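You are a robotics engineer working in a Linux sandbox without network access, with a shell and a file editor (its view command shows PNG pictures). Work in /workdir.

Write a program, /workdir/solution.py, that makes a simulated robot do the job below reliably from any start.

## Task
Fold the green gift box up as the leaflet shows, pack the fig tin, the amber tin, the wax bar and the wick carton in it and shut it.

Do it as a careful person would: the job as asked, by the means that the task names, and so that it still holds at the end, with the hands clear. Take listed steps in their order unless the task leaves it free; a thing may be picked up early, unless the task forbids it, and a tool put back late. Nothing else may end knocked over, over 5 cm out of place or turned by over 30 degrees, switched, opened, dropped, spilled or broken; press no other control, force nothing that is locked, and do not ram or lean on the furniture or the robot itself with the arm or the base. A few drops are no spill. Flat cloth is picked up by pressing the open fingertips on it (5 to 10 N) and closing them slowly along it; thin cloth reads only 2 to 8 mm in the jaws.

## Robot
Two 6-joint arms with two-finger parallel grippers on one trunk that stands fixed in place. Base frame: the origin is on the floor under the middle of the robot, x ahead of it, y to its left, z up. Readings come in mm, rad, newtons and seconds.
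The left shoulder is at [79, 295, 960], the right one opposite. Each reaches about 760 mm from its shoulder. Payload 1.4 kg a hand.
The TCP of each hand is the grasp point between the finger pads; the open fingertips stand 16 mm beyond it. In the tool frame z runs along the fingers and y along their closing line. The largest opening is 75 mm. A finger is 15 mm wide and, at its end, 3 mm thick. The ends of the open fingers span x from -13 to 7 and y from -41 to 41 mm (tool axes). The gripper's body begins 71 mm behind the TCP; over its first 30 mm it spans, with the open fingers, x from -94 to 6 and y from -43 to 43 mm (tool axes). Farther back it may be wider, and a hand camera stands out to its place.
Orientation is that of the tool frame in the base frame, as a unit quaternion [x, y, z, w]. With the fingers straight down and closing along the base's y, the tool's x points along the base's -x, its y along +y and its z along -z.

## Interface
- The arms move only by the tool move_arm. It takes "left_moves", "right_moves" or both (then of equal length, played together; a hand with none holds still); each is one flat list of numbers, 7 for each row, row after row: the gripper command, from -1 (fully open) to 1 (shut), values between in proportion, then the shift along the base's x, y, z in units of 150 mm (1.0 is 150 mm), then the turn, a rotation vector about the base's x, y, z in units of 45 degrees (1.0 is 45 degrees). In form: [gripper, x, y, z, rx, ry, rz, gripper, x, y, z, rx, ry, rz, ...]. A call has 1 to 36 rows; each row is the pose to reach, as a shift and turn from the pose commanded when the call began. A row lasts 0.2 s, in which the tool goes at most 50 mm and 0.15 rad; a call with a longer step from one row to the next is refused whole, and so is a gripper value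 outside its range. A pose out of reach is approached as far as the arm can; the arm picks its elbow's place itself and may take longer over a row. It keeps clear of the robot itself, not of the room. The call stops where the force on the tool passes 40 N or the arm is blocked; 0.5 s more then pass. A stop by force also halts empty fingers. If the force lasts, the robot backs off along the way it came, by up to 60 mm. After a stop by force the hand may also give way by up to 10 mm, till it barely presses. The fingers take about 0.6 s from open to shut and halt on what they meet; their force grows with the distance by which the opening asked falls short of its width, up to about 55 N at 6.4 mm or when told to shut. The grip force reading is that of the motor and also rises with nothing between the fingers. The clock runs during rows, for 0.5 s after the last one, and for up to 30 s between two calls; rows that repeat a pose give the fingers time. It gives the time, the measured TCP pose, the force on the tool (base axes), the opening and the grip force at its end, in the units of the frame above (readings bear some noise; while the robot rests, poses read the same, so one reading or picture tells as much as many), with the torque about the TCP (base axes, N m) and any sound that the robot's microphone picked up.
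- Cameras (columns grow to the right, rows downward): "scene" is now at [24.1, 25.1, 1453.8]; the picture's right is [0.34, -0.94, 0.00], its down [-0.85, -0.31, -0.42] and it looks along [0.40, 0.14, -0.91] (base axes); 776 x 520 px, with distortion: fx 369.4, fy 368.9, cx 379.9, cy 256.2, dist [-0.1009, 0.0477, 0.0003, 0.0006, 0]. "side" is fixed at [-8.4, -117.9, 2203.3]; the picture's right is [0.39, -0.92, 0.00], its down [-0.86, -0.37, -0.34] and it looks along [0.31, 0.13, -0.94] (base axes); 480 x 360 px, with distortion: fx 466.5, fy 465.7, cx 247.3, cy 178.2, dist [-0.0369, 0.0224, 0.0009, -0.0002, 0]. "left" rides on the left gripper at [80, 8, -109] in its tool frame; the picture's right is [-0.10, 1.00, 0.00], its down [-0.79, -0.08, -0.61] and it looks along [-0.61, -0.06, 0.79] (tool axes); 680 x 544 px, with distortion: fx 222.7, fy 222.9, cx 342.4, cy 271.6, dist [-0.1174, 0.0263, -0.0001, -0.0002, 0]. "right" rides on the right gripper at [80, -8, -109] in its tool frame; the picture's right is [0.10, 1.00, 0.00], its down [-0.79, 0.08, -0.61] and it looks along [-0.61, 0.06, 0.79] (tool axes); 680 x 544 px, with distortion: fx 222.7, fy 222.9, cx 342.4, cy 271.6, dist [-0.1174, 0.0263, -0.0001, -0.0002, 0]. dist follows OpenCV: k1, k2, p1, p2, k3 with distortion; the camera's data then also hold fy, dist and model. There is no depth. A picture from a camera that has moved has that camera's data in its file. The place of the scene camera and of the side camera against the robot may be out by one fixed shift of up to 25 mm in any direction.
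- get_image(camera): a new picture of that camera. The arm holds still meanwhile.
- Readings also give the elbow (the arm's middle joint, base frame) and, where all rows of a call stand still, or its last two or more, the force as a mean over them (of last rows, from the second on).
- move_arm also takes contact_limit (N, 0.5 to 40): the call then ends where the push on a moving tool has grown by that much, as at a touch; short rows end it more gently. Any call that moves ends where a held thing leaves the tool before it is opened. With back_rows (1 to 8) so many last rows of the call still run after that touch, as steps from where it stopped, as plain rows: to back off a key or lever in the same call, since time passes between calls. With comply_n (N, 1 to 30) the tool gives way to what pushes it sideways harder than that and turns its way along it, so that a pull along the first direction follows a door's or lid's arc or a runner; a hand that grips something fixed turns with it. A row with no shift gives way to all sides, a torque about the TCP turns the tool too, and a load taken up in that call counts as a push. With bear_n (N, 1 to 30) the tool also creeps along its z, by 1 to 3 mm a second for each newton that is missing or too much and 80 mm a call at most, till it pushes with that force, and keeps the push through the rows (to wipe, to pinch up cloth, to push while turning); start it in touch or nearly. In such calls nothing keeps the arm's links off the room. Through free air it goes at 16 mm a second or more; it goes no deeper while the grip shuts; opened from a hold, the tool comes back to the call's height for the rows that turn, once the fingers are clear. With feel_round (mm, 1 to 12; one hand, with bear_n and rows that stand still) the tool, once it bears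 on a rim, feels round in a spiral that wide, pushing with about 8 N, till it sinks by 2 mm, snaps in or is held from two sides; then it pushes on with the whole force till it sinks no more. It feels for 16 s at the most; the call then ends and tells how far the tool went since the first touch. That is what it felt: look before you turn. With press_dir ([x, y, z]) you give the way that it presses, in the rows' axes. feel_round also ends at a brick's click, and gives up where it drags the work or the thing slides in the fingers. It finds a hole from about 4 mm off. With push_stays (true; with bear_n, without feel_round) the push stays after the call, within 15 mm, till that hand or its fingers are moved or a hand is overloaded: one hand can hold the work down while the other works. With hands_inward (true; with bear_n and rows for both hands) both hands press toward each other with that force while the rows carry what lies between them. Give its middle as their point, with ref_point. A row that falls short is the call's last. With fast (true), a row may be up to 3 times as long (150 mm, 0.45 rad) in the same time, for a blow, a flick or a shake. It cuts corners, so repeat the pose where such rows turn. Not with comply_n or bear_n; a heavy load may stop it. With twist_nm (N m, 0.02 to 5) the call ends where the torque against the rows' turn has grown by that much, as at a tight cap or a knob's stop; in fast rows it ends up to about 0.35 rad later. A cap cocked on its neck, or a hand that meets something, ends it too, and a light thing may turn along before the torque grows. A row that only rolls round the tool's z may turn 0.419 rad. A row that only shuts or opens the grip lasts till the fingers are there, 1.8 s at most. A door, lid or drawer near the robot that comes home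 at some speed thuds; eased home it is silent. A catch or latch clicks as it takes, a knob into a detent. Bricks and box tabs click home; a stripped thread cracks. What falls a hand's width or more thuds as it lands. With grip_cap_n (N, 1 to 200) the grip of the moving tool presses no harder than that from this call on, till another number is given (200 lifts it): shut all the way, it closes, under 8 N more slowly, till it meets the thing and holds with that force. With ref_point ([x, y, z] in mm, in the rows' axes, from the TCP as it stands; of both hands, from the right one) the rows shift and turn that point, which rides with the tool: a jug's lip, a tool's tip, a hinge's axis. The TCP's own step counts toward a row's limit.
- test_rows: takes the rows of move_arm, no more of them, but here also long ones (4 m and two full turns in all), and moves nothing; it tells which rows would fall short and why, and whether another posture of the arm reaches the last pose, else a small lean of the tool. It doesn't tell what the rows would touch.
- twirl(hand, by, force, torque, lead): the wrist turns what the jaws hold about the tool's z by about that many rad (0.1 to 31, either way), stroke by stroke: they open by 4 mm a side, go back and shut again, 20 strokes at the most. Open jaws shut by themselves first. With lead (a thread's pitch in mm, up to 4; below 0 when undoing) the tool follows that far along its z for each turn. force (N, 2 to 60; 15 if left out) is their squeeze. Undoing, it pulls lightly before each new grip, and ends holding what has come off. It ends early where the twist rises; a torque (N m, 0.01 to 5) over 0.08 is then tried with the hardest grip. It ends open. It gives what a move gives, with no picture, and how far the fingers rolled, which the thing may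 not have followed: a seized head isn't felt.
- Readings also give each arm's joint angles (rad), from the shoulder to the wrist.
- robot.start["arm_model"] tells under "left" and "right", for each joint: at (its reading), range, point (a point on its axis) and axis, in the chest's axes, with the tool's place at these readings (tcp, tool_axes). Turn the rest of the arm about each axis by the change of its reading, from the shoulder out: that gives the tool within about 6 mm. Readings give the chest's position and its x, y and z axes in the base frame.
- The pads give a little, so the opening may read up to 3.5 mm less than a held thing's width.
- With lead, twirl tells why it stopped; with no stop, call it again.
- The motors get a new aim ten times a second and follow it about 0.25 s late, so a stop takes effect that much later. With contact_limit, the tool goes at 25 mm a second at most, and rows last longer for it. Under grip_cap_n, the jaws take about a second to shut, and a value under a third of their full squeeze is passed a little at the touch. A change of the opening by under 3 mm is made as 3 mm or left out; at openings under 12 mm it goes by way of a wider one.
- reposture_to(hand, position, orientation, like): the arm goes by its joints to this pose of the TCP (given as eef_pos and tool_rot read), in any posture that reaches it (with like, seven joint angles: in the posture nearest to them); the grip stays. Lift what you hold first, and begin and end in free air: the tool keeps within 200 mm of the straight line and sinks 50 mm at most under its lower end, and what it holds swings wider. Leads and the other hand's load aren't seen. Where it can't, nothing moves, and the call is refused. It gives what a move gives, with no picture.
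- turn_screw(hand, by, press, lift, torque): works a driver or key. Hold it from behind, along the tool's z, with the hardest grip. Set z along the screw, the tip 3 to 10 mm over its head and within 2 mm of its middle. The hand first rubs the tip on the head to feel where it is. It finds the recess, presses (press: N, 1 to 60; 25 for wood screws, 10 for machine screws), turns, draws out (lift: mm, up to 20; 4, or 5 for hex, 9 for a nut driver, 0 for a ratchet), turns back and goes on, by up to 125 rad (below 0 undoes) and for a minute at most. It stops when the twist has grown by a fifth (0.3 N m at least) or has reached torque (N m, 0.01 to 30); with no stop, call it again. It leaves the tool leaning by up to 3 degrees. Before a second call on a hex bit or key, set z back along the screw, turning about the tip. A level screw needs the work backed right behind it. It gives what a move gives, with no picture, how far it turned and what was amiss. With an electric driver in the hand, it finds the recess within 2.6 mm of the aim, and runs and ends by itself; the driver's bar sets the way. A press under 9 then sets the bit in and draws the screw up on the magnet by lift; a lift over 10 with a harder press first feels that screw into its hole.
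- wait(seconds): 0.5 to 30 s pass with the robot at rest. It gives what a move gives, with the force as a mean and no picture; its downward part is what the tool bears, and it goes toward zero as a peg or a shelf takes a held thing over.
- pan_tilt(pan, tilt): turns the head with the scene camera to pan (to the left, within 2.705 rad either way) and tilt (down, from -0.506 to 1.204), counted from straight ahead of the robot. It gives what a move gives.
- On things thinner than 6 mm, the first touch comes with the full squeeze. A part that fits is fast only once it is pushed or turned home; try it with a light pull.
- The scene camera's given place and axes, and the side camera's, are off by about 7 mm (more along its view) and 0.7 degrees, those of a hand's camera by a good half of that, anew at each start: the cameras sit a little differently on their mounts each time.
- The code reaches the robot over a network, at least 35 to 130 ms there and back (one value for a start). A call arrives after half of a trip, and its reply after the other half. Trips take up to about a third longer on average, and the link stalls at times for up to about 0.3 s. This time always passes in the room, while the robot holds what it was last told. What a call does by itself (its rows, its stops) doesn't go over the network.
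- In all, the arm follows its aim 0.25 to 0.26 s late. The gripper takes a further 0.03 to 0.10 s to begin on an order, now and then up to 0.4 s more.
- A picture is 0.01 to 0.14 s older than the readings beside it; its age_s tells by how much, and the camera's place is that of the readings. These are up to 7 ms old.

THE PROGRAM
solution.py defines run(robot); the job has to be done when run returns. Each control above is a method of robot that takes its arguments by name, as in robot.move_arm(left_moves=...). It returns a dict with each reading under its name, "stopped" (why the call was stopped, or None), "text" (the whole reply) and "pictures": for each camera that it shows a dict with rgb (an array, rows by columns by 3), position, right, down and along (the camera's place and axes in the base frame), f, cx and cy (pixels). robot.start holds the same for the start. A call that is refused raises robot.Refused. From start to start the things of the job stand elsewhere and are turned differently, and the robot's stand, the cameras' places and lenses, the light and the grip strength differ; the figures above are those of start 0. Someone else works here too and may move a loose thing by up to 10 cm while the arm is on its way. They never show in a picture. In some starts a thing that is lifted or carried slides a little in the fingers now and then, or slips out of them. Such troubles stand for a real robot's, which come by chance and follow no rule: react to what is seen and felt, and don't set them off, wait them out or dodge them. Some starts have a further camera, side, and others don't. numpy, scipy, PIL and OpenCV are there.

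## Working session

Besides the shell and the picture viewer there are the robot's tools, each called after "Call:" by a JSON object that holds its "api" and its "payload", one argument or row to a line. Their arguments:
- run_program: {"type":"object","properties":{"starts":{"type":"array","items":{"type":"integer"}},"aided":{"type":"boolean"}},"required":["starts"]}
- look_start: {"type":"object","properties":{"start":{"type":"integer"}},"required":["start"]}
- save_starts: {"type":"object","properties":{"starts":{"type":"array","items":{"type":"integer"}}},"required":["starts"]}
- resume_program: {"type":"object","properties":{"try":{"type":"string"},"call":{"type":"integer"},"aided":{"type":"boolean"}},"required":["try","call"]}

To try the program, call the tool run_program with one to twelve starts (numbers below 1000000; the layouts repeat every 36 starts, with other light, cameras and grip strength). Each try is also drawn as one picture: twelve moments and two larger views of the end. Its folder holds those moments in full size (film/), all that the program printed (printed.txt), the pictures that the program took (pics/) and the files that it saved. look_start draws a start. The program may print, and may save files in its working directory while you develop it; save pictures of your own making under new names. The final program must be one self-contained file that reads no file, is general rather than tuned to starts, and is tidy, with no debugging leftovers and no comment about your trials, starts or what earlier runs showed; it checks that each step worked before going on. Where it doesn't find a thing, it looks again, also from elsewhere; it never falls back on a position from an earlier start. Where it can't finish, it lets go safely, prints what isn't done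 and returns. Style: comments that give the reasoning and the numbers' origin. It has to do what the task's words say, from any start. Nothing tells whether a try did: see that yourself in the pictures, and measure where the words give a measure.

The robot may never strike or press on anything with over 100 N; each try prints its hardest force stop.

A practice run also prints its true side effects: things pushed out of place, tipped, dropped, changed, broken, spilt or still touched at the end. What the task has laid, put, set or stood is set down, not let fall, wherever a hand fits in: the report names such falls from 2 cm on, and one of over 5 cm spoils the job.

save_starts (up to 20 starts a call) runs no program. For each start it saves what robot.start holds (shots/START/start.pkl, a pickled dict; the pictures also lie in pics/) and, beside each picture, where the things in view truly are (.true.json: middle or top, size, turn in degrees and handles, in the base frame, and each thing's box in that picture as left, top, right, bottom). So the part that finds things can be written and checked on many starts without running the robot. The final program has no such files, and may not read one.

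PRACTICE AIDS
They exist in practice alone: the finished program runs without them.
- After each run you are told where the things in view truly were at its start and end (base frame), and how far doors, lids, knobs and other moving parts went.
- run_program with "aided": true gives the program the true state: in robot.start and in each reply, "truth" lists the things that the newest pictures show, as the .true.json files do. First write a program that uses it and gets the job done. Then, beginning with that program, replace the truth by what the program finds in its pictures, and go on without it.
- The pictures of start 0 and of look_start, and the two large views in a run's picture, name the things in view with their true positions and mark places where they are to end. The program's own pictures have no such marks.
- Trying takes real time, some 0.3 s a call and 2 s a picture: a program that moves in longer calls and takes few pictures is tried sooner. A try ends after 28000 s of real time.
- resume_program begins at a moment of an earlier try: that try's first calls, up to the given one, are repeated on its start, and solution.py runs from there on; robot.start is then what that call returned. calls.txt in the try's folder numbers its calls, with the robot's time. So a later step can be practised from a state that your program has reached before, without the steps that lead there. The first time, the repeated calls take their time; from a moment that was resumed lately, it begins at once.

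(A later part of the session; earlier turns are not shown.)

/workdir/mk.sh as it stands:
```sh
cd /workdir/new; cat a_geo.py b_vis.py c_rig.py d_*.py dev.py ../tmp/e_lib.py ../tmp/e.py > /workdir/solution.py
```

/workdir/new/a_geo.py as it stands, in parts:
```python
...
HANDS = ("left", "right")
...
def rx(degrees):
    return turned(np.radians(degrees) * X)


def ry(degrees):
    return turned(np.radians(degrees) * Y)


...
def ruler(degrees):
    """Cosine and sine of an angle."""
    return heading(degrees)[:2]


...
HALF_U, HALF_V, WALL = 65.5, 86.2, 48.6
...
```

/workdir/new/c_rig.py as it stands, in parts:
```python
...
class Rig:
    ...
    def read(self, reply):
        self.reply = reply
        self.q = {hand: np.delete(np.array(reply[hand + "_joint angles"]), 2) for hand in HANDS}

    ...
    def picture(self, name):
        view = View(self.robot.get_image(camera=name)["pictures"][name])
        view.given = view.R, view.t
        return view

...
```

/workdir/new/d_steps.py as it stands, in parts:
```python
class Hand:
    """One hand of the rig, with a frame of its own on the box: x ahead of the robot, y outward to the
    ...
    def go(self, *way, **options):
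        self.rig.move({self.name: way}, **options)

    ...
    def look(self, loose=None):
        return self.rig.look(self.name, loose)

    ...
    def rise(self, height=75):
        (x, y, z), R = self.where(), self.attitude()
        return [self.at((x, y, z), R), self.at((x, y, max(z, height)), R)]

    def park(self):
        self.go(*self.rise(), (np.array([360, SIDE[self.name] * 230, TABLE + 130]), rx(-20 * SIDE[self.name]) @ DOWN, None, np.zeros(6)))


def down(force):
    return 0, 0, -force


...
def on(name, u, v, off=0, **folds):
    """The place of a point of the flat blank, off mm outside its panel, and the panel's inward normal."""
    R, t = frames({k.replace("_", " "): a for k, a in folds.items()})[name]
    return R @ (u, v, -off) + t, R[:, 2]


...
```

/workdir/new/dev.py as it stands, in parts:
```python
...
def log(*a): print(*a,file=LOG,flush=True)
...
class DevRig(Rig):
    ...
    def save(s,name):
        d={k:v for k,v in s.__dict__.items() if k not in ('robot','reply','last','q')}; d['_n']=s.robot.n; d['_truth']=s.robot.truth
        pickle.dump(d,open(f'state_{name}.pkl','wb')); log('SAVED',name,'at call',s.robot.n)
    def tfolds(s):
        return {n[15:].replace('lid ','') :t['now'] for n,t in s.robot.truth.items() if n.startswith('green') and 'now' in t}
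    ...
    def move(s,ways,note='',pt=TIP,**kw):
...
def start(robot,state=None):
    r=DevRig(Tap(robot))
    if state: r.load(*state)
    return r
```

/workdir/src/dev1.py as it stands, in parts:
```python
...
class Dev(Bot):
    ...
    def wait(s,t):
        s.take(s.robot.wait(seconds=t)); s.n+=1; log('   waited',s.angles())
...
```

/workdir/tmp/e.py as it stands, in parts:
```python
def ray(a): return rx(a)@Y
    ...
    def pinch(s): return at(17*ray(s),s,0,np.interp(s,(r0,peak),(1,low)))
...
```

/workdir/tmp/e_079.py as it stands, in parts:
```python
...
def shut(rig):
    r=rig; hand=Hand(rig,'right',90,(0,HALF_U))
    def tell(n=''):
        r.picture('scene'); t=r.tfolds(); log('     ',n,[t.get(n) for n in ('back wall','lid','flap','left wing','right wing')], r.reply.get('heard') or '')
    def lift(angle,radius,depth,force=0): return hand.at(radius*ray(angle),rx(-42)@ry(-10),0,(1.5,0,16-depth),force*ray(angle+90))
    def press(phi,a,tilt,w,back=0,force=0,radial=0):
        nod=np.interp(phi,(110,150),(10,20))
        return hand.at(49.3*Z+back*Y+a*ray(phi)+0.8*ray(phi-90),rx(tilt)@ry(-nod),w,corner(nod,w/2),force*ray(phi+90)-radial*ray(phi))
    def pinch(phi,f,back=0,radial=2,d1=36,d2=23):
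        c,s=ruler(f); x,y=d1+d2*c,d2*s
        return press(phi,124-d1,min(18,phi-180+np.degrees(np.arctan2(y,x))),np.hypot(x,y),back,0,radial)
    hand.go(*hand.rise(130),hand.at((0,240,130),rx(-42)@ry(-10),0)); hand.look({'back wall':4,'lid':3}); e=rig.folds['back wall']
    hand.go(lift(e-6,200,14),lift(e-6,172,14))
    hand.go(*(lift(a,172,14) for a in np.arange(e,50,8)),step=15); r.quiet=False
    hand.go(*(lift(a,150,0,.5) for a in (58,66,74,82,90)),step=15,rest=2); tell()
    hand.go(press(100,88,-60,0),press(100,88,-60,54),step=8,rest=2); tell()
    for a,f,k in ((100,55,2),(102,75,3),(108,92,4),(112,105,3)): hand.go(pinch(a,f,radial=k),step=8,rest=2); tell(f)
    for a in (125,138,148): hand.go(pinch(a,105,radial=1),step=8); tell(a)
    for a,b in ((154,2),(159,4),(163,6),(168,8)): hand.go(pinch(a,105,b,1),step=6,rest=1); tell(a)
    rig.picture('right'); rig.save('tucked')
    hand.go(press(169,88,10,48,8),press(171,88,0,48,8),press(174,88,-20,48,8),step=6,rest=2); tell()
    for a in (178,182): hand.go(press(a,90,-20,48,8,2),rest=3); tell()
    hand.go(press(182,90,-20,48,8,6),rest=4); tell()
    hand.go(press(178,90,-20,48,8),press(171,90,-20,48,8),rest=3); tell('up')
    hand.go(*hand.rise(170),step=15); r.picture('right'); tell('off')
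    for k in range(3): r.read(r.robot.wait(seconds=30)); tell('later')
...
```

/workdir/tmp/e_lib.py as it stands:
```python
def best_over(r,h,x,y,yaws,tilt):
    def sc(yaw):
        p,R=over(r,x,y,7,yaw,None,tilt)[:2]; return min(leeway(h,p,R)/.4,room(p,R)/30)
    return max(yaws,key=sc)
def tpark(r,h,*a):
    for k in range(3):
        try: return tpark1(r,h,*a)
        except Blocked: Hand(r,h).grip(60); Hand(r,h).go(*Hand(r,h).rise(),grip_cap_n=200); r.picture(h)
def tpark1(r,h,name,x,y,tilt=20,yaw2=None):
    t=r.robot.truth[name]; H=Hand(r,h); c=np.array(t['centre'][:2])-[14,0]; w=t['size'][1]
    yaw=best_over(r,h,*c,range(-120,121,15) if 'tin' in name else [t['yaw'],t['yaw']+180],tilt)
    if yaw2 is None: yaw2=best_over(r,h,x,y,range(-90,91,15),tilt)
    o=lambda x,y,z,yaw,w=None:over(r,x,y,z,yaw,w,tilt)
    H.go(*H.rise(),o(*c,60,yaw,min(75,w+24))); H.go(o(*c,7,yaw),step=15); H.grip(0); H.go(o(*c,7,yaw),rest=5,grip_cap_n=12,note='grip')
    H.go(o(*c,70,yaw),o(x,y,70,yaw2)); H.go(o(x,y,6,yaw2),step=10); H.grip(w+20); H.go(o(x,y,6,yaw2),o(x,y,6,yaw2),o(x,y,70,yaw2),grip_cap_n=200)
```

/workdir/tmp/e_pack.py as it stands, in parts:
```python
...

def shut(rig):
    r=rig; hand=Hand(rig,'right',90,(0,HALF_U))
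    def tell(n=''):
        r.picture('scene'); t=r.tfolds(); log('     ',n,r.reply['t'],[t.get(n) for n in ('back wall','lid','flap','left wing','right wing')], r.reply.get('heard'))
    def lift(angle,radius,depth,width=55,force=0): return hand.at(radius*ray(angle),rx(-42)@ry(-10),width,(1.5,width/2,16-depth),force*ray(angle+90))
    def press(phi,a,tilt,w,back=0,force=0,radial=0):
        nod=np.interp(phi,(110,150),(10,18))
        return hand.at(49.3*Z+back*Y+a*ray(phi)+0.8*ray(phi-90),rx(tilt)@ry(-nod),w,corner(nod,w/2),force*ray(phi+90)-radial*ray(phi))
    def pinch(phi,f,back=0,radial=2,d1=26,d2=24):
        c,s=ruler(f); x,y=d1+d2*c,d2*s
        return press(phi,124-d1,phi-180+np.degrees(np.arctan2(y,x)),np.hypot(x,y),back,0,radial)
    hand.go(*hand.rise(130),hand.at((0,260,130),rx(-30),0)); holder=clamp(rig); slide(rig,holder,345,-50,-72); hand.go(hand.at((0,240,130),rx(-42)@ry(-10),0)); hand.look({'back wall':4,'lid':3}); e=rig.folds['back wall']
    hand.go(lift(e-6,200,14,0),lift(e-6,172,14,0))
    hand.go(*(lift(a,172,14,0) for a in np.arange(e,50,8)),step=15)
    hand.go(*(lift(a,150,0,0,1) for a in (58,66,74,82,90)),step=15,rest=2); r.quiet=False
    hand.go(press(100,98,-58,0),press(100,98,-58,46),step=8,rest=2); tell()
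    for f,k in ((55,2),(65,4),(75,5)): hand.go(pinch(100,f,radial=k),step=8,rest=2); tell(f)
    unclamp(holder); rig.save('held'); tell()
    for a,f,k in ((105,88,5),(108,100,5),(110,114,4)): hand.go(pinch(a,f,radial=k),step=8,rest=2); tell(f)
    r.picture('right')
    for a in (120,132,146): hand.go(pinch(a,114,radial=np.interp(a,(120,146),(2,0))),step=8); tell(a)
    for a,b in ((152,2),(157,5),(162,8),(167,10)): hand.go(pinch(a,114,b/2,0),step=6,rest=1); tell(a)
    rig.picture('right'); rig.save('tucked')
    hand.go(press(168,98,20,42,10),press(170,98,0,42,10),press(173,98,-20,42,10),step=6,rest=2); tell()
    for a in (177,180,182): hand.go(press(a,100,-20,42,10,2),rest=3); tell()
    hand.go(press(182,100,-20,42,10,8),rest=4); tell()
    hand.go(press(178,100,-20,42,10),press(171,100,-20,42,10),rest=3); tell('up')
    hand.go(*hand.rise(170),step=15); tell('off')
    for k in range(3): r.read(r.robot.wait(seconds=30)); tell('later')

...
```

Call:
{"api": "resume_program", "payload": {
  "try": "060_start13",
  "call": 263,
  "aided": true
}}

```text
start 13: the program ran to its end; ended at 650 s after 72 calls; force stops 0; side effects: none; picture: runs/080_start13/film.png
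truly, at the start (base frame, mm): green gift box middle [398.0, -27.0, 741.0], turned -88.0 degrees; fig tin middle [269.0, -210.0, 749.0], turned -6.0 degrees; green gift box inside top [400.0, -27.0, 742.0], turned -88.0 degrees; amber tin middle [400.0, -235.0, 749.0], turned 120.0 degrees; wax bar middle [327.0, 194.0, 749.0], turned -88.0 degrees; wick carton middle [246.0, 240.0, 749.0], turned -96.0 degrees; green gift box right side middle [403.0, -138.0, 741.0], turned to -0.0 degrees (shut 90.0, open 0.0); green gift box right front ear middle [311.0, -141.0, 741.0], turned to -0.0 degrees (shut 90.0, open 0.0); green gift box left side middle [394.0, 83.0, 741.0], turned to -0.0 degrees (shut 90.0, open 0.0); green gift box left front ear middle [302.0, 80.0, 741.0], turned to -0.0 degrees (shut 90.0, open 0.0); green gift box right back ear middle [492.0, -134.0, 741.0], turned to 0.0 degrees (shut 90.0, open 0.0); green gift box front wall middle [308.0, -31.0, 741.0], turned to -0.0 degrees (shut 90.0, open 0.0); green gift box left back ear middle [483.0, 87.0, 741.0], turned to 0.0 degrees (shut 90.0, open 0.0); green gift box wall top middle [281.0, -32.0, 741.0], turned to -0.0 degrees (shut 90.0, open 0.0); green gift box inner wall middle [254.0, -33.0, 741.0], turned to -0.0 degrees (shut 90.0, open 0.0); green gift box back wall middle [488.0, -24.0, 741.0], turned to -0.0 degrees (shut 90.0, open 0.0)
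truly, at the end (base frame, mm): green gift box middle [348.0, -2.0, 741.0], turned -90.0 degrees; fig tin middle [328.0, -45.0, 752.0], turned -141.0 degrees; green gift box inside top [349.0, -2.0, 742.0], turned -90.0 degrees; amber tin middle [381.0, -44.0, 752.0], turned 135.0 degrees; wax bar middle [350.0, 48.0, 751.0], turned -2.0 degrees; wick carton middle [351.0, 5.0, 751.0], turned 178.0 degrees; green gift box right side middle [347.0, -88.0, 766.0], turned to 90.0 degrees (shut 90.0, open 0.0); green gift box left side middle [348.0, 84.0, 766.0], turned to 89.3 degrees (shut 90.0, open 0.0); green gift box right back ear middle [410.0, -62.0, 765.0], turned to 90.2 degrees (shut 90.0, open 0.0); green gift box left back ear middle [411.0, 57.0, 766.0], turned to 90.0 degrees (shut 90.0, open 0.0); green gift box right lid wing middle [512.0, -95.0, 798.0], turned to 58.0 degrees (shut 90.0, open 0.0); green gift box left lid wing middle [513.0, 89.0, 798.0], turned to 58.6 degrees (shut 90.0, open 0.0); green gift box wall top middle [285.0, -2.0, 790.0], turned to 89.4 degrees (shut 90.0, open 0.0); green gift box inner wall middle [288.0, -2.0, 766.0], turned to 89.7 degrees (shut 90.0, open 0.0); green gift box back wall middle [436.0, -3.0, 750.0], turned to 22.2 degrees (shut 90.0, open 0.0); green gift box front wall middle [282.0, -2.0, 766.0], turned to 89.4 degrees (shut 90.0, open 0.0)
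truly, parts that move: green gift box right side turns from 90 (shut) to 0 (open) degrees: -0 at the start, -0 to 91.5 on the way, 90 at the end; green gift box right front ear turns from 90 (shut) to 0 (open) degrees: -0 at the start, -0 to 89.6 on the way, 89.6 at the end; green gift box left side turns from 90 (shut) to 0 (open) degrees: -0 at the start, -0 to 89.4 on the way, 89.3 at the end; green gift box left front ear turns from 90 (shut) to 0 (open) degrees: -0 at the start, -0 to 89.6 on the way, 89.6 at the end; green gift box right back ear turns from 90 (shut) to 0 (open) degrees: 0 at the start, 0 to 90.5 on the way, 90.2 at the end; green gift box front wall turns from 90 (shut) to 0 (open) degrees: -0 at the start, -0 to 89.5 on the way, 89.4 at the end; green gift box left back ear turns from 90 (shut) to 0 (open) degrees: 0 at the start, 0 to 90.3 on the way, 90 at the end; green gift box wall top turns from 90 (shut) to 0 (open) degrees: -0 at the start, -0 to 90.5 on the way, 89.4 at the end
```

```bash
cd /workdir; ./L 0 170
```

```text
   look 267 right  236/294 moved [-0.8 1.2 0.5] box [371 24] -88.2 off [-12.8 0.2 -1.0] 0.8 bw=25~1(24) l=-1~1(-0) f=55~1(55)
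   look 278 right  297/354 moved [-0.3 0.2 -0.1] box [371 24] -88.2 off [-12.6 1.0 -1.0] 0.8 bw=24~1(22) l=-2~1(-0) f=96~1(95)
SAVED flap at call 278
   look 282 left  231/374 moved [-1.8 -1.0 -0.1] box [372 24] -88.4 off [-11.9 0.6 -0.9] 0.6 
   look 287 left  227/374 moved [-7.3 0.8 -0.2] box [335 -1] -0.7 off [-13.0 0.1 -0.9] 0.3 
SAVED hauled at call 288
292 grip r [235 -302 7] is [230 -304 3] F [-1 0 1] w48.3 g13  bw=22 f=95 lw=59 rw=58 BOX[348 -1 741 -1 0]
   look 294 right  153/323 moved [-2.1 -0.8 -1.1] box [336 -1] -0.6 off [-12.0 0.1 -0.9] 0.4 bw=15~0(22)
296 down r [-23 -42 7] is [-26 -44 7] F [-1 -0 4] w48.3 g12  
297 open r [-23 -42 7] is [-26 -43 8] F [0 1 0] w54.1 g0  
fig tin [-20 -43 11] (-23, -42) -51.0 0
303 grip r [294 -248 7] is [291 -252 1] F [4 0 1] w48.1 g11  
   look 305 right  157/284 moved [0.5 0.4 0.2] box [336 -1] -0.5 off [-11.7 1.0 -0.9] -0.5 bw=22~0(22)
307 down r [30 -42 7] is [27 -42 4] F [1 2 3] w48.1 g11  
308 open r [30 -42 7] is [27 -42 4] F [-1 1 2] w54.1 g0  rs=90 BOX[348 -3 741 0 0]
amber tin [33 -41 11] (30, -42) 225.0 0
315 grip l [-7 375 7] is [-9 377 5] F [-0 -0 2] w35.5 g12  
   look 317 left  160/332 moved [1.2 0.7 0.7] box [336 -1] -0.4 off [-12.1 2.2 -0.9] -0.4 bw=22~1(22)
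319 down l [3 49 7] is [2 49 8] F [0 1 4] w35.5 g12  
320 open l [3 49 7] is [3 48 8] F [-0 0 3] w41.6 g0  
wax bar [2 49 10] (3, 49) 89.0 0
326 grip l [-67 451 7] is [-70 449 3] F [-0 -0 1] w29.3 g13  
   look 328 left  173/332 moved [0.1 0.4 -0.3] box [336 -1] -0.4 off [-12.3 1.3 -0.9] -0.4 bw=19~0(22)
330 down l [3 6 7] is [2 6 6] F [0 0 1] w29.3 g13  
331 open l [3 6 7] is [3 6 5] F [1 -1 2] w35.1 g0  
wick carton [3 7 10] (3, 6.5) 268.0 0
SAVED packed at call 335
{'right side': 90.0, 'right front ear': 89.6, 'left side': 89.3, 'left front ear': 89.6, 'right back ear': 90.2, 'front wall': 89.4, 'left back ear': 90.0, 'wall top': 89
```

```bash
cd /workdir; cp tmp/e.py tmp/e_080.py; python3 - <<'E'
s=open('/workdir/tmp/e_080.py').read()
s=s[:s.index('def run')]
s+='''
def shut(rig):
    r=rig; hands=[Hand(rig,h) for h in HANDS]
    def tell(n=''):
        r.picture('scene'); t=r.tfolds(); log('     ',n,[t.get(n) for n in ('back wall','lid','flap','left wing','right wing')], r.reply.get('heard') or '')
    def carry(*stages,**options):
        def at(hand,wall,lid,wing,squeeze=0,radial=0,ahead=0,off=0,up=0):
            place,normal=on('left wing',114+90,82.1+18,0.8+off,back_wall=wall,lid=lid,left_wing=wing)
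            phi=wall+lid; c,s=ruler(phi)
            return hand.at(place+up*Z,rx(-50)@ry(-10),0,(1.5,-3,16),squeeze*normal+[-radial*c-ahead*s,0,ahead*c-radial*s])
        rig.move({h.name:[at(h,*s) for s in stages] for h in hands},**options)
    e=22
    for h in hands: h.go(*h.rise(110))
    carry((e,0,90,0,0,0,60,50),(e,0,90,0,0,0,35,0))
    for h in hands: h.look({'back wall':4,'lid':2,h.name+' wing':3})
    e=rig.folds['back wall']; r.quiet=False
    carry((e,0,58,0,0,0,0),step=8); tell()
    carry((e+1,0,75,2.5),(e+2,0,100,5),step=6,rest=2); tell()
    carry(*((w,0,100,5,0,.3) for w in (35,45,55)),step=12); tell()
    carry(*((w,l,100,5,.7,.4) for w,l in ((65,2),(75,4),(85,8),(90,18),(90,30))),step=12); tell()
    for h in hands: r.picture(h.name)
    for w,l in ((90,42),(90,52),(87,64),(84,74),(84,81)): carry((w,l,100,5,.7,.6),step=8); tell()
    r.save('tucked')
    carry((84,81,86,0),(84,81,86,0,0,0,20),step=8); tell('let go')
    carry((84,81,86,0,0,0,70,40)); tell('off')
    for k in range(2): r.read(r.robot.wait(seconds=20)); tell('later')
def run(robot):
    r=start(robot,('080','packed')); r.cheat=True; r.quiet=True; shut(r)
'''
open('/workdir/tmp/e.py','w').write(s)
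E
sh mk.sh; ./D
```

```text
dry: moves 14 leeway 0.55 room 32
```

Call:
{"api": "resume_program", "payload": {
  "try": "080_start13",
  "call": 335,
  "aided": true
}}

```text
start 13: the program ran to its end; ended at 716 s after 33 calls; force stops 0; side effects: none; picture: runs/081_start13/film.png
truly, at the start (base frame, mm): green gift box middle [398.0, -27.0, 741.0], turned -88.0 degrees; fig tin middle [269.0, -210.0, 749.0], turned -6.0 degrees; green gift box inside top [400.0, -27.0, 742.0], turned -88.0 degrees; amber tin middle [400.0, -235.0, 749.0], turned 120.0 degrees; wax bar middle [327.0, 194.0, 749.0], turned -88.0 degrees; wick carton middle [246.0, 240.0, 749.0], turned -96.0 degrees; green gift box right side middle [403.0, -138.0, 741.0], turned to -0.0 degrees (shut 90.0, open 0.0); green gift box right front ear middle [311.0, -141.0, 741.0], turned to -0.0 degrees (shut 90.0, open 0.0); green gift box left side middle [394.0, 83.0, 741.0], turned to -0.0 degrees (shut 90.0, open 0.0); green gift box left front ear middle [302.0, 80.0, 741.0], turned to -0.0 degrees (shut 90.0, open 0.0); green gift box right back ear middle [492.0, -134.0, 741.0], turned to 0.0 degrees (shut 90.0, open 0.0); green gift box front wall middle [308.0, -31.0, 741.0], turned to -0.0 degrees (shut 90.0, open 0.0); green gift box left back ear middle [483.0, 87.0, 741.0], turned to 0.0 degrees (shut 90.0, open 0.0); green gift box wall top middle [281.0, -32.0, 741.0], turned to -0.0 degrees (shut 90.0, open 0.0); green gift box inner wall middle [254.0, -33.0, 741.0], turned to -0.0 degrees (shut 90.0, open 0.0); green gift box back wall middle [488.0, -24.0, 741.0], turned to -0.0 degrees (shut 90.0, open 0.0)
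truly, at the end (base frame, mm): green gift box middle [295.0, -5.0, 741.0], turned -90.0 degrees; fig tin middle [278.0, -47.0, 752.0], turned -142.0 degrees; green gift box inside top [297.0, -5.0, 742.0], turned -90.0 degrees; amber tin middle [330.0, -46.0, 752.0], turned 135.0 degrees; wax bar middle [300.0, 45.0, 751.0], turned -1.0 degrees; wick carton middle [300.0, 3.0, 751.0], turned 178.0 degrees; green gift box right side middle [295.0, -91.0, 766.0], turned to 90.0 degrees (shut 90.0, open 0.0); green gift box left side middle [295.0, 82.0, 766.0], turned to 89.3 degrees (shut 90.0, open 0.0); green gift box right back ear middle [358.0, -65.0, 765.0], turned to 90.2 degrees (shut 90.0, open 0.0); green gift box left back ear middle [358.0, 55.0, 766.0], turned to 89.9 degrees (shut 90.0, open 0.0); green gift box right lid wing middle [453.0, -97.0, 809.0], turned to 58.1 degrees (shut 90.0, open 0.0); green gift box left lid wing middle [453.0, 87.0, 809.0], turned to 58.7 degrees (shut 90.0, open 0.0); green gift box right front ear middle [232.0, -62.0, 765.0], turned to 89.6 degrees (shut 90.0, open 0.0); green gift box wall top middle [232.0, -5.0, 790.0], turned to 89.4 degrees (shut 90.0, open 0.0); green gift box back wall middle [382.0, -5.0, 753.0], turned to 28.8 degrees (shut 90.0, open 0.0); green gift box inner wall middle [236.0, -5.0, 766.0], turned to 89.7 degrees (shut 90.0, open 0.0)
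truly, parts that move: green gift box right side turns from 90 (shut) to 0 (open) degrees: -0 at the start, -0 to 91.5 on the way, 90 at the end; green gift box right front ear turns from 90 (shut) to 0 (open) degrees: -0 at the start, -0 to 89.6 on the way, 89.6 at the end; green gift box left side turns from 90 (shut) to 0 (open) degrees: -0 at the start, -0 to 89.4 on the way, 89.3 at the end; green gift box left front ear turns from 90 (shut) to 0 (open) degrees: -0 at the start, -0 to -0 on the way, -0 at the end; green gift box right back ear turns from 90 (shut) to 0 (open) degrees: 0 at the start, 0 to 90.5 on the way, 90.2 at the end; green gift box front wall turns from 90 (shut) to 0 (open) degrees: -0 at the start, -0 to 89.5 on the way, 89.4 at the end; green gift box left back ear turns from 90 (shut) to 0 (open) degrees: 0 at the start, 0 to 90.3 on the way, 89.9 at the end; green gift box wall top turns from 90 (shut) to 0 (open) degrees: -0 at the start, -0 to 90.5 on the way, 89.4 at the end
```

```bash
cd /workdir; ./L 0 150
```

```text
   look 339 left  169/218 moved [0.7 0.2 1.6] box [336 -1] -0.4 off [-12.3 1.2 -0.9] -0.4 bw=23~1(22) l=-1~1(-0) lw=60~1(59)
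   look 340 right  176/219 moved [0.1 0.7 2.3] box [336 -1] -0.4 off [-12.4 0.8 -0.8] -0.4 bw=23~1(22) l=-1~1(-0) rw=59~0(58)
341  l [188 94 66] is [187 95 65] F [1 1 2] w0.0 g44  
341  r [188 -94 66] is [186 -94 65] F [-1 -0 2] w0.0 g40  
       [22.3, -0.3, 94.7, 59.3, 58.7] 
343  l [184 82 73] is [185 84 63] F [3 5 -1] w0.0 g45  bw=24 lw=79 rw=80 BOX[346 -2 741 0 0]
343  r [184 -82 73] is [183 -83 63] F [7 -4 -2] w0.0 g40  
       [24.0, -0.3, 94.7, 78.7, 80.4] 
345  l [130 82 122] is [132 84 115] F [5 4 -1] w0.0 g44  bw=55 l=3 lw=81 rw=84
345  r [130 -82 122] is [131 -84 113] F [3 -5 -1] w0.0 g40  
       [54.9, 2.9, 94.7, 80.9, 83.6] 
347  l [5 82 116] is [12 83 115] F [5 4 -0] w0.0 g44  bw=83 l=8 lw=85 rw=95 BOX[296 -2 741 0 0]
347  r [5 -82 116] is [6 -83 113] F [4 -3 -2] w0.0 g40  
       [82.9, 7.9, 94.7, 84.8, 94.8] 
351  l [-8 82 102] is [-3 75 107] F [1 0 2] w0.0 g45  bw=29 l=-0 lw=59 rw=58 BOX[295 -4 741 0 0]
351  r [-8 -82 102] is [-7 -76 103] F [-0 -0 2] w0.0 g41  
       [28.7, -0.4, 94.7, 58.7, 58.1] 
353  l [-16 82 88] is [-13 76 91] F [1 1 2] w0.0 g44  
353  r [-16 -82 88] is [-16 -76 89] F [0 -1 2] w0.0 g41  
       [28.7, -0.4, 94.7, 58.7, 58.1] 
355  l [-19 82 75] is [-16 76 78] F [0 1 2] w0.0 g44  
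355  r [-19 -82 75] is [-17 -76 76] F [1 -1 2] w0.0 g40  
       [28.7, -0.4, 94.7, 58.7, 58.1] 
357  l [-20 82 64] is [-17 75 68] F [-0 1 2] w0.0 g44  
357  r [-20 -82 64] is [-18 -75 67] F [-0 -0 1] w0.0 g41  
       [28.7, -0.4, 94.7, 58.7, 58.1] 
359  l [-21 82 53] is [-18 76 56] F [1 1 2] w0.0 g44  
359  r [-21 -82 53] is [-20 -75 56] F [0 -1 2] w0.0 g40  
       [28.7, -0.4, 94.7, 58.7, 58.1] 
SAVED tucked at call 360
361  l [-21 106 54] is [-21 107 52] F [1 -1 -0] w0.0 g44  
361  r [-21 -106 54] is [-23 -108 50] F [1 1 -2] w0.0 g40  
      let go [28.8, -0.4, 94.7, 58.7, 58.1] 
363  l [-20 156 97] is [-22 155 97] F [-0 -1 -1] w0.0 g44  
363  r [-20 -156 97] is [-22 -157 91] F [-1 2 -0] w0.0 g40  
      off [28.8, -0.4, 94.7, 58.7, 58.1] 
      later [28.8, -0.4, 94.7, 58.7, 58.1] 
      later [28.8, -0.4, 94.7, 58.7, 58.1] 
```

```bash
cd /workdir; python3 - <<'E'
s=open('/workdir/tmp/e.py').read()
a=s.index("    carry((e+1,0,75,2.5)"); b=s.index("    r.save('tucked')")
s=s[:a]+'''    carry((e+1,0,75,4),(e+2,0,100,9),step=6,rest=2); tell()
    carry(*((w,0,100,9,0,.3) for w in (35,45,55)),step=12)
    carry(*((w,l,100,9,k,.8) for w,l,k in ((65,2,.5),(75,4,1.5),(85,8,2.5),(90,18,2.5),(90,30,2))),step=12); tell()
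    for h in hands: r.picture(h.name)
    for w,l,k in ((90,42,1.5),(90,52,1),(87,64,1),(84,74,1),(84,81,.5)): carry((w,l,100,9,k,1),step=8); tell()
'''+s[b:]
open('/workdir/tmp/e.py','w').write(s)
E
sh mk.sh
```

```text
(no output)
```

Call:
{"api": "resume_program", "payload": {
  "try": "080_start13",
  "call": 335,
  "aided": true
}}

```text
start 13: the program ran to its end; ended at 716 s after 32 calls; force stops 0; side effects: none; picture: runs/082_start13/film.png
truly, at the start (base frame, mm): green gift box middle [398.0, -27.0, 741.0], turned -88.0 degrees; fig tin middle [269.0, -210.0, 749.0], turned -6.0 degrees; green gift box inside top [400.0, -27.0, 742.0], turned -88.0 degrees; amber tin middle [400.0, -235.0, 749.0], turned 120.0 degrees; wax bar middle [327.0, 194.0, 749.0], turned -88.0 degrees; wick carton middle [246.0, 240.0, 749.0], turned -96.0 degrees; green gift box right side middle [403.0, -138.0, 741.0], turned to -0.0 degrees (shut 90.0, open 0.0); green gift box right front ear middle [311.0, -141.0, 741.0], turned to -0.0 degrees (shut 90.0, open 0.0); green gift box left side middle [394.0, 83.0, 741.0], turned to -0.0 degrees (shut 90.0, open 0.0); green gift box left front ear middle [302.0, 80.0, 741.0], turned to -0.0 degrees (shut 90.0, open 0.0); green gift box right back ear middle [492.0, -134.0, 741.0], turned to 0.0 degrees (shut 90.0, open 0.0); green gift box front wall middle [308.0, -31.0, 741.0], turned to -0.0 degrees (shut 90.0, open 0.0); green gift box left back ear middle [483.0, 87.0, 741.0], turned to 0.0 degrees (shut 90.0, open 0.0); green gift box wall top middle [281.0, -32.0, 741.0], turned to -0.0 degrees (shut 90.0, open 0.0); green gift box inner wall middle [254.0, -33.0, 741.0], turned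 to -0.0 degrees (shut 90.0, open 0.0); green gift box back wall middle [488.0, -24.0, 741.0], turned to -0.0 degrees (shut 90.0, open 0.0)
truly, at the end (base frame, mm): green gift box middle [344.0, 1.0, 741.0], turned -91.0 degrees; fig tin middle [324.0, -41.0, 752.0], turned -142.0 degrees; green gift box inside top [346.0, 1.0, 742.0], turned -91.0 degrees; amber tin middle [377.0, -41.0, 752.0], turned 134.0 degrees; wax bar middle [348.0, 51.0, 751.0], turned -3.0 degrees; wick carton middle [348.0, 8.0, 751.0], turned 177.0 degrees; green gift box left side middle [347.0, 88.0, 766.0], turned to 89.2 degrees (shut 90.0, open 0.0); green gift box right side middle [342.0, -85.0, 766.0], turned to 90.0 degrees (shut 90.0, open 0.0); green gift box left front ear middle [283.0, 60.0, 766.0], turned to 89.6 degrees (shut 90.0, open 0.0); green gift box right front ear middle [280.0, -54.0, 765.0], turned to 89.6 degrees (shut 90.0, open 0.0); green gift box left back ear middle [409.0, 59.0, 766.0], turned to 90.0 degrees (shut 90.0, open 0.0); green gift box right back ear middle [406.0, -60.0, 765.0], turned to 90.2 degrees (shut 90.0, open 0.0); green gift box wall top middle [281.0, 3.0, 790.0], turned to 89.4 degrees (shut 90.0, open 0.0); green gift box front wall middle [279.0, 3.0, 766.0], turned to 89.4 degrees (shut 90.0, open 0.0); green gift box right lid wing middle [513.0, -95.0, 786.0], turned to 58.1 degrees (shut 90.0, open 0.0); green gift box left lid wing middle [517.0, 88.0, 786.0], turned to 58.7 degrees (shut 90.0, open 0.0)
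truly, parts that move: green gift box right side turns from 90 (shut) to 0 (open) degrees: -0 at the start, -0 to 90 on the way, 90 at the end; green gift box right front ear turns from 90 (shut) to 0 (open) degrees: -0 at the start, -0 to 89.6 on the way, 89.6 at the end; green gift box left side turns from 90 (shut) to 0 (open) degrees: -0 at the start, -0 to 89.3 on the way, 89.2 at the end; green gift box left front ear turns from 90 (shut) to 0 (open) degrees: -0 at the start, -0 to 89.6 on the way, 89.6 at the end; green gift box right back ear turns from 90 (shut) to 0 (open) degrees: 0 at the start, 0 to 90.2 on the way, 90.2 at the end; green gift box front wall turns from 90 (shut) to 0 (open) degrees: -0 at the start, -0 to 89.4 on the way, 89.4 at the end; green gift box left back ear turns from 90 (shut) to 0 (open) degrees: 0 at the start, 0 to 90 on the way, 90 at the end; green gift box wall top turns from 90 (shut) to 0 (open) degrees: -0 at the start, -0 to 89.4 on the way, 89.4 at the end
```

```bash
cd /workdir; ./L 0 150 | tail -n +6
```

```text
343  l [184 82 72] is [171 54 67] F [0 0 -0] w0.0 g45  bw=17 l=-2 BOX[345 -2 741 -1 0]
343  r [184 -82 72] is [170 -54 67] F [6 1 -1] w0.0 g41  
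       [16.6, -2.5, 94.6, 58.7, 58.1] 
345  l [130 82 122] is [124 59 124] F [4 -0 -1] w0.0 g44  
345  r [130 -82 122] is [124 -62 123] F [3 0 -1] w0.0 g40  
346  l [5 82 116] is [5 69 122] F [4 1 -1] w0.0 g44  
346  r [5 -82 116] is [4 -70 122] F [2 -0 -2] w0.0 g40  
       [16.6, -2.5, 94.6, 58.7, 58.1] 
350  l [-8 82 102] is [-3 68 112] F [2 -0 1] w0.0 g45  
350  r [-8 -82 102] is [-8 -69 110] F [1 0 0] w0.0 g41  
       [16.6, -2.5, 94.6, 58.7, 58.1] 
352  l [-16 82 88] is [-14 68 98] F [1 1 2] w0.0 g44  
352  r [-16 -82 88] is [-17 -68 96] F [0 -1 2] w0.0 g41  
       [16.6, -2.5, 94.6, 58.7, 58.1] 
354  l [-19 82 75] is [-16 68 85] F [1 2 2] w0.0 g45  
354  r [-19 -82 75] is [-19 -68 83] F [1 0 1] w0.0 g40  
       [16.6, -2.5, 94.6, 58.7, 58.1] 
356  l [-20 82 64] is [-16 68 76] F [0 0 2] w0.0 g45  
356  r [-20 -82 64] is [-18 -67 74] F [0 -2 4] w0.0 g40  
       [16.6, -2.5, 94.6, 58.7, 58.1] 
358  l [-21 82 53] is [-20 68 63] F [0 1 2] w0.0 g44  
358  r [-21 -82 53] is [-24 -68 63] F [-1 -1 2] w0.0 g40  
       [16.6, -2.5, 94.6, 58.7, 58.1] 
SAVED tucked at call 359
360  l [-21 106 54] is [-23 107 51] F [-0 -1 -2] w0.0 g45  BOX[344 1 741 -1 0]
360  r [-21 -106 54] is [-25 -109 49] F [-0 2 -2] w0.0 g40  
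      let go [16.8, -2.5, 94.6, 58.7, 58.1] 
362  l [-20 156 97] is [-22 155 96] F [-0 -2 -1] w0.0 g45  
362  r [-20 -156 97] is [-22 -156 93] F [3 -1 -2] w0.0 g40  
      off [16.8, -2.5, 94.6, 58.7, 58.1] 
      later [16.8, -2.5, 94.6, 58.7, 58.1] 
      later [16.8, -2.5, 94.6, 58.7, 58.1] 
```

```bash
cd /workdir; cp tmp/e.py tmp/e_082.py; python3 - <<'E'
s=open('/workdir/tmp/e_079.py').read()
a=s.index("    hand.go(*hand.rise(130),hand.at((0,240,130)"); b=s.index("    hand.go(press(169,88,10,48,8)")
s=s[:a]+'''    holder=Hand(rig,'left',90,(0,HALF_U))
    def block(back,width,push=0): return holder.at((75,-5,44)+back*ray(42),rx(-48),width,push=down(push))
    hand.go(*hand.rise(130),hand.at((0,240,130),rx(-42)@ry(-10),0)); hand.look({'back wall':4,'lid':3}); e=rig.folds['back wall']
    holder.go(*holder.rise(),block(50,26)); holder.look(); r.quiet=False
    holder.go(block(0,26),step=12); holder.go(block(0,14),rest=3); holder.go(block(0,14,8)); r.picture('left')
    hand.go(lift(e-6,200,14),lift(e-6,172,14))
    hand.go(*(lift(a,172,14) for a in np.arange(e,50,8)),step=15)
    hand.go(*(lift(a,150,0,.5) for a in (58,66,74,82,90)),step=15,rest=2); tell()
    hand.go(press(100,88,-60,0),press(100,88,-60,54),step=8,rest=2); tell()
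    for a,f,k in ((100,55,2),(102,75,3),(108,92,4),(112,105,4)): hand.go(pinch(a,f,radial=k),step=8,rest=2)
    tell(f)
    for a in (125,138,148,154,159,163,168): hand.go(pinch(a,105,0,4.5),step=8); tell(a)
    rig.picture('right'); rig.save('tucked')
    holder.go(block(0,14),block(0,22),block(0,22),block(60,22),step=12); holder.park()
'''+s[b:]
s=s.replace("return hand.at(49.3*Z+back*Y+","return hand.at(-35*X+49.3*Z+back*Y+").replace(",48,8",",48,0")
open('/workdir/tmp/e.py','w').write(s)
E
sh mk.sh; ./D
```

```text
dry: moves 28 leeway 0.29 room 36
```

Call:
{"api": "resume_program", "payload": {
  "try": "078_start13",
  "call": 353,
  "aided": true
}}

```text
start 13: the program ran to its end; ended at 834 s after 55 calls; force stops 0; side effects: none; picture: runs/083_start13/film.png
truly, at the start (base frame, mm): green gift box middle [398.0, -27.0, 741.0], turned -88.0 degrees; fig tin middle [269.0, -210.0, 749.0], turned -6.0 degrees; green gift box inside top [400.0, -27.0, 742.0], turned -88.0 degrees; amber tin middle [400.0, -235.0, 749.0], turned 120.0 degrees; wax bar middle [327.0, 194.0, 749.0], turned -88.0 degrees; wick carton middle [246.0, 240.0, 749.0], turned -96.0 degrees; green gift box right side middle [403.0, -138.0, 741.0], turned to -0.0 degrees (shut 90.0, open 0.0); green gift box right front ear middle [311.0, -141.0, 741.0], turned to -0.0 degrees (shut 90.0, open 0.0); green gift box left side middle [394.0, 83.0, 741.0], turned to -0.0 degrees (shut 90.0, open 0.0); green gift box left front ear middle [302.0, 80.0, 741.0], turned to -0.0 degrees (shut 90.0, open 0.0); green gift box right back ear middle [492.0, -134.0, 741.0], turned to 0.0 degrees (shut 90.0, open 0.0); green gift box front wall middle [308.0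, -31.0, 741.0], turned to -0.0 degrees (shut 90.0, open 0.0); green gift box left back ear middle [483.0, 87.0, 741.0], turned to 0.0 degrees (shut 90.0, open 0.0); green gift box wall top middle [281.0, -32.0, 741.0], turned to -0.0 degrees (shut 90.0, open 0.0); green gift box inner wall middle [254.0, -33.0, 741.0], turned to -0.0 degrees (shut 90.0, open 0.0); green gift box back wall middle [488.0, -24.0, 741.0], turned to -0.0 degrees (shut 90.0, open 0.0)
truly, at the end (base frame, mm): green gift box middle [381.0, 25.0, 741.0], turned -178.0 degrees; fig tin middle [336.0, 51.0, 752.0], turned -49.0 degrees; green gift box inside top [381.0, 23.0, 742.0], turned -178.0 degrees; amber tin middle [340.0, -1.0, 752.0], turned -132.0 degrees; wax bar middle [430.0, 21.0, 751.0], turned -91.0 degrees; wick carton middle [385.0, 23.0, 751.0], turned 90.0 degrees; green gift box wall top middle [379.0, 88.0, 790.0], turned to 89.5 degrees (shut 90.0, open 0.0); green gift box lid middle [382.0, 19.0, 789.0], turned to 93.2 degrees (shut 90.0, open 0.0); green gift box lid flap middle [379.0, 81.0, 768.0], turned to 86.5 degrees (shut 90.0, open 0.0); green gift box inner wall middle [379.0, 85.0, 766.0], turned to 89.7 degrees (shut 90.0, open 0.0); green gift box right lid wing middle [301.0, 18.0, 771.0], turned to 95.8 degrees (shut 90.0, open 0.0); green gift box front wall middle [379.0, 91.0, 766.0], turned to 89.4 degrees (shut 90.0, open 0.0); green gift box right side middle [296.0, 22.0, 766.0], turned to 91.1 degrees (shut 90.0, open 0.0); green gift box right back ear middle [325.0, -40.0, 765.0], turned to 89.5 degrees (shut 90.0, open 0.0); green gift box back wall middle [384.0, -42.0, 766.0], turned to 87.5 degrees (shut 90.0, open 0.0); green gift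 box left lid wing middle [462.0, 25.0, 771.0], turned to 94.6 degrees (shut 90.0, open 0.0)
truly, parts that move: green gift box right side turns from 90 (shut) to 0 (open) degrees: -0 at the start, -0 to 91.1 on the way, 91.1 at the end; green gift box right front ear turns from 90 (shut) to 0 (open) degrees: -0 at the start, -0 to 89.6 on the way, 89.6 at the end; green gift box left side turns from 90 (shut) to 0 (open) degrees: -0 at the start, -0 to 90.5 on the way, 90.5 at the end; green gift box left front ear turns from 90 (shut) to 0 (open) degrees: -0 at the start, -0 to -0 on the way, -0 at the end; green gift box right back ear turns from 90 (shut) to 0 (open) degrees: 0 at the start, 0 to 90.9 on the way, 89.5 at the end; green gift box front wall turns from 90 (shut) to 0 (open) degrees: -0 at the start, -0 to 89.4 on the way, 89.4 at the end; green gift box left back ear turns from 90 (shut) to 0 (open) degrees: 0 at the start, 0 to 90 on the way, 90 at the end; green gift box wall top turns from 90 (shut) to 0 (open) degrees: -0 at the start, -0 to 89.5 on the way, 89.5 at the end
```

```bash
cd /workdir; ./L 0 150
```

```text
   look 355 right  332/525 moved [-0.9 -1.4 1.4] box [371 24] -88.0 off [-11.1 -0.8 -1.2] -1.0 bw=19~1(21) l=1~1(-0)
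   look 357 left  186/256 moved [1.9 2.2 2.0] box [370 25] -87.8 off [-12.0 -0.3 -1.2] -0.8 
358  l [-60 75 44] is [-60 73 41] F [-1 -3 2] w25.3 g0  BOX[382 25 741 -87 0]
359  l [-60 75 44] is [-60 73 42] F [-1 -3 3] w16.0 g16  
360  l [-60 75 44] is [-60 73 39] F [-0 -1 8] w16.0 g14  
362  r [224 2 29] is [225 2 29] F [1 0 2] w0.0 g42  
363  r [181 2 108] is [182 2 103] F [1 0 -2] w0.0 g41  bw=42 l=2
364  r [66 -0 150] is [67 -3 147] F [2 -3 0] w0.0 g42  bw=85 l=7 BOX[382 24 743 -87 1]
       [84.9, 7.2, 54.7, 95.3, 96.7] 
366  r [38 -31 160] is [39 -31 158] F [1 -0 -3] w54.0 g0  l=10
       [84.9, 9.8, 54.7, 95.3, 96.7] 
368  r [38 -31 159] is [39 -31 155] F [1 -1 1] w54.0 g0  f=60
369  r [33 -31 154] is [34 -31 151] F [0 -0 0] w47.1 g1  f=75 l=15 BOX[382 24 741 -87 0]
370  r [23 -31 147] is [23 -30 145] F [1 -3 3] w41.6 g2  f=88 l=22
371  r [18 -31 142] is [14 -29 142] F [1 -3 3] w38.8 g2  f=91 l=28
      105 [84.9, 27.5, 91.1, 95.3, 96.7] 
373  r [-2 -31 129] is [1 -31 123] F [2 -2 3] w38.8 g1  l=56
      125 [84.9, 55.8, 91.4, 94.9, 96.7] 
375  r [-18 -31 112] is [-6 -31 115] F [2 -1 6] w36.3 g2  f=107 lw=93
      138 [84.9, 56.5, 106.9, 93.2, 96.6] 
377  r [-27 -31 97] is [-10 -30 109] F [4 -4 6] w36.3 g3  f=113 l=58
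      148 [84.9, 57.7, 112.6, 93.7, 96.6] 
379  r [-32 -31 87] is [-14 -30 102] F [3 -3 9] w36.3 g2  f=115 l=59 ls=90
      154 [84.9, 59.2, 115.3, 94.2, 96.5] 
381  r [-35 -31 78] is [-24 -32 75] F [4 -3 1] w36.3 g2  f=122 l=76 lw=95
      159 [84.9, 75.6, 122.0, 95.2, 96.2] 
383  r [-37 -31 71] is [-25 -31 71] F [5 -2 2] w36.3 g1  l=78
      163 [84.9, 78.0, 121.9, 95.0, 96.1] 
385  r [-39 -31 64] is [-27 -31 65] F [4 -3 2] w36.3 g3  l=81
      168 [84.9, 81.4, 121.5, 94.7, 95.9] 
SAVED tucked at call 387
388  l [-105 75 84] is [-107 75 79] F [-0 1 -2] w21.7 g0  bw=86
389  l [-200 -4 116] is [-202 -5 112] F [1 2 -1] w21.7 g0  
390  r [-44 -31 69] is [-42 -31 66] F [-3 3 -1] w47.7 g0  bw=90 f=91 l=89
       [89.9, 89.1, 91.0, 94.6, 95.8] 
392  r [-46 -31 63] is [-42 -34 60] F [1 -0 3] w47.7 g0  f=87 l=93
       [89.3, 93.2, 86.9, 94.6, 95.8] 
394  r [-46 -31 57] is [-44 -34 59] F [1 -1 7] w47.7 g0  
       [90.5, 92.5, 87.8, 94.6, 95.8] 
396  r [-46 -31 57] is [-43 -35 57] F [1 -0 12] w47.5 g0  
       [90.5, 92.5, 87.8, 94.6, 95.8] 
398  r [-45 -31 74] is [-42 -32 68] F [0 -1 -2] w47.7 g0  bw=88
      up [87.5, 93.2, 86.5, 94.6, 95.8] 
400  r [-42 -32 170] is [-41 -32 164] F [-1 -0 -2] w47.7 g0  
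      off [87.5, 93.2, 86.5, 94.6, 95.8] 
      later [87.5, 93.2, 86.5, 94.6, 95.8] 
      later [87.5, 93.2, 86.5, 94.6, 95.8] 
      later [87.5, 93.2, 86.5, 94.6, 95.8] 
```

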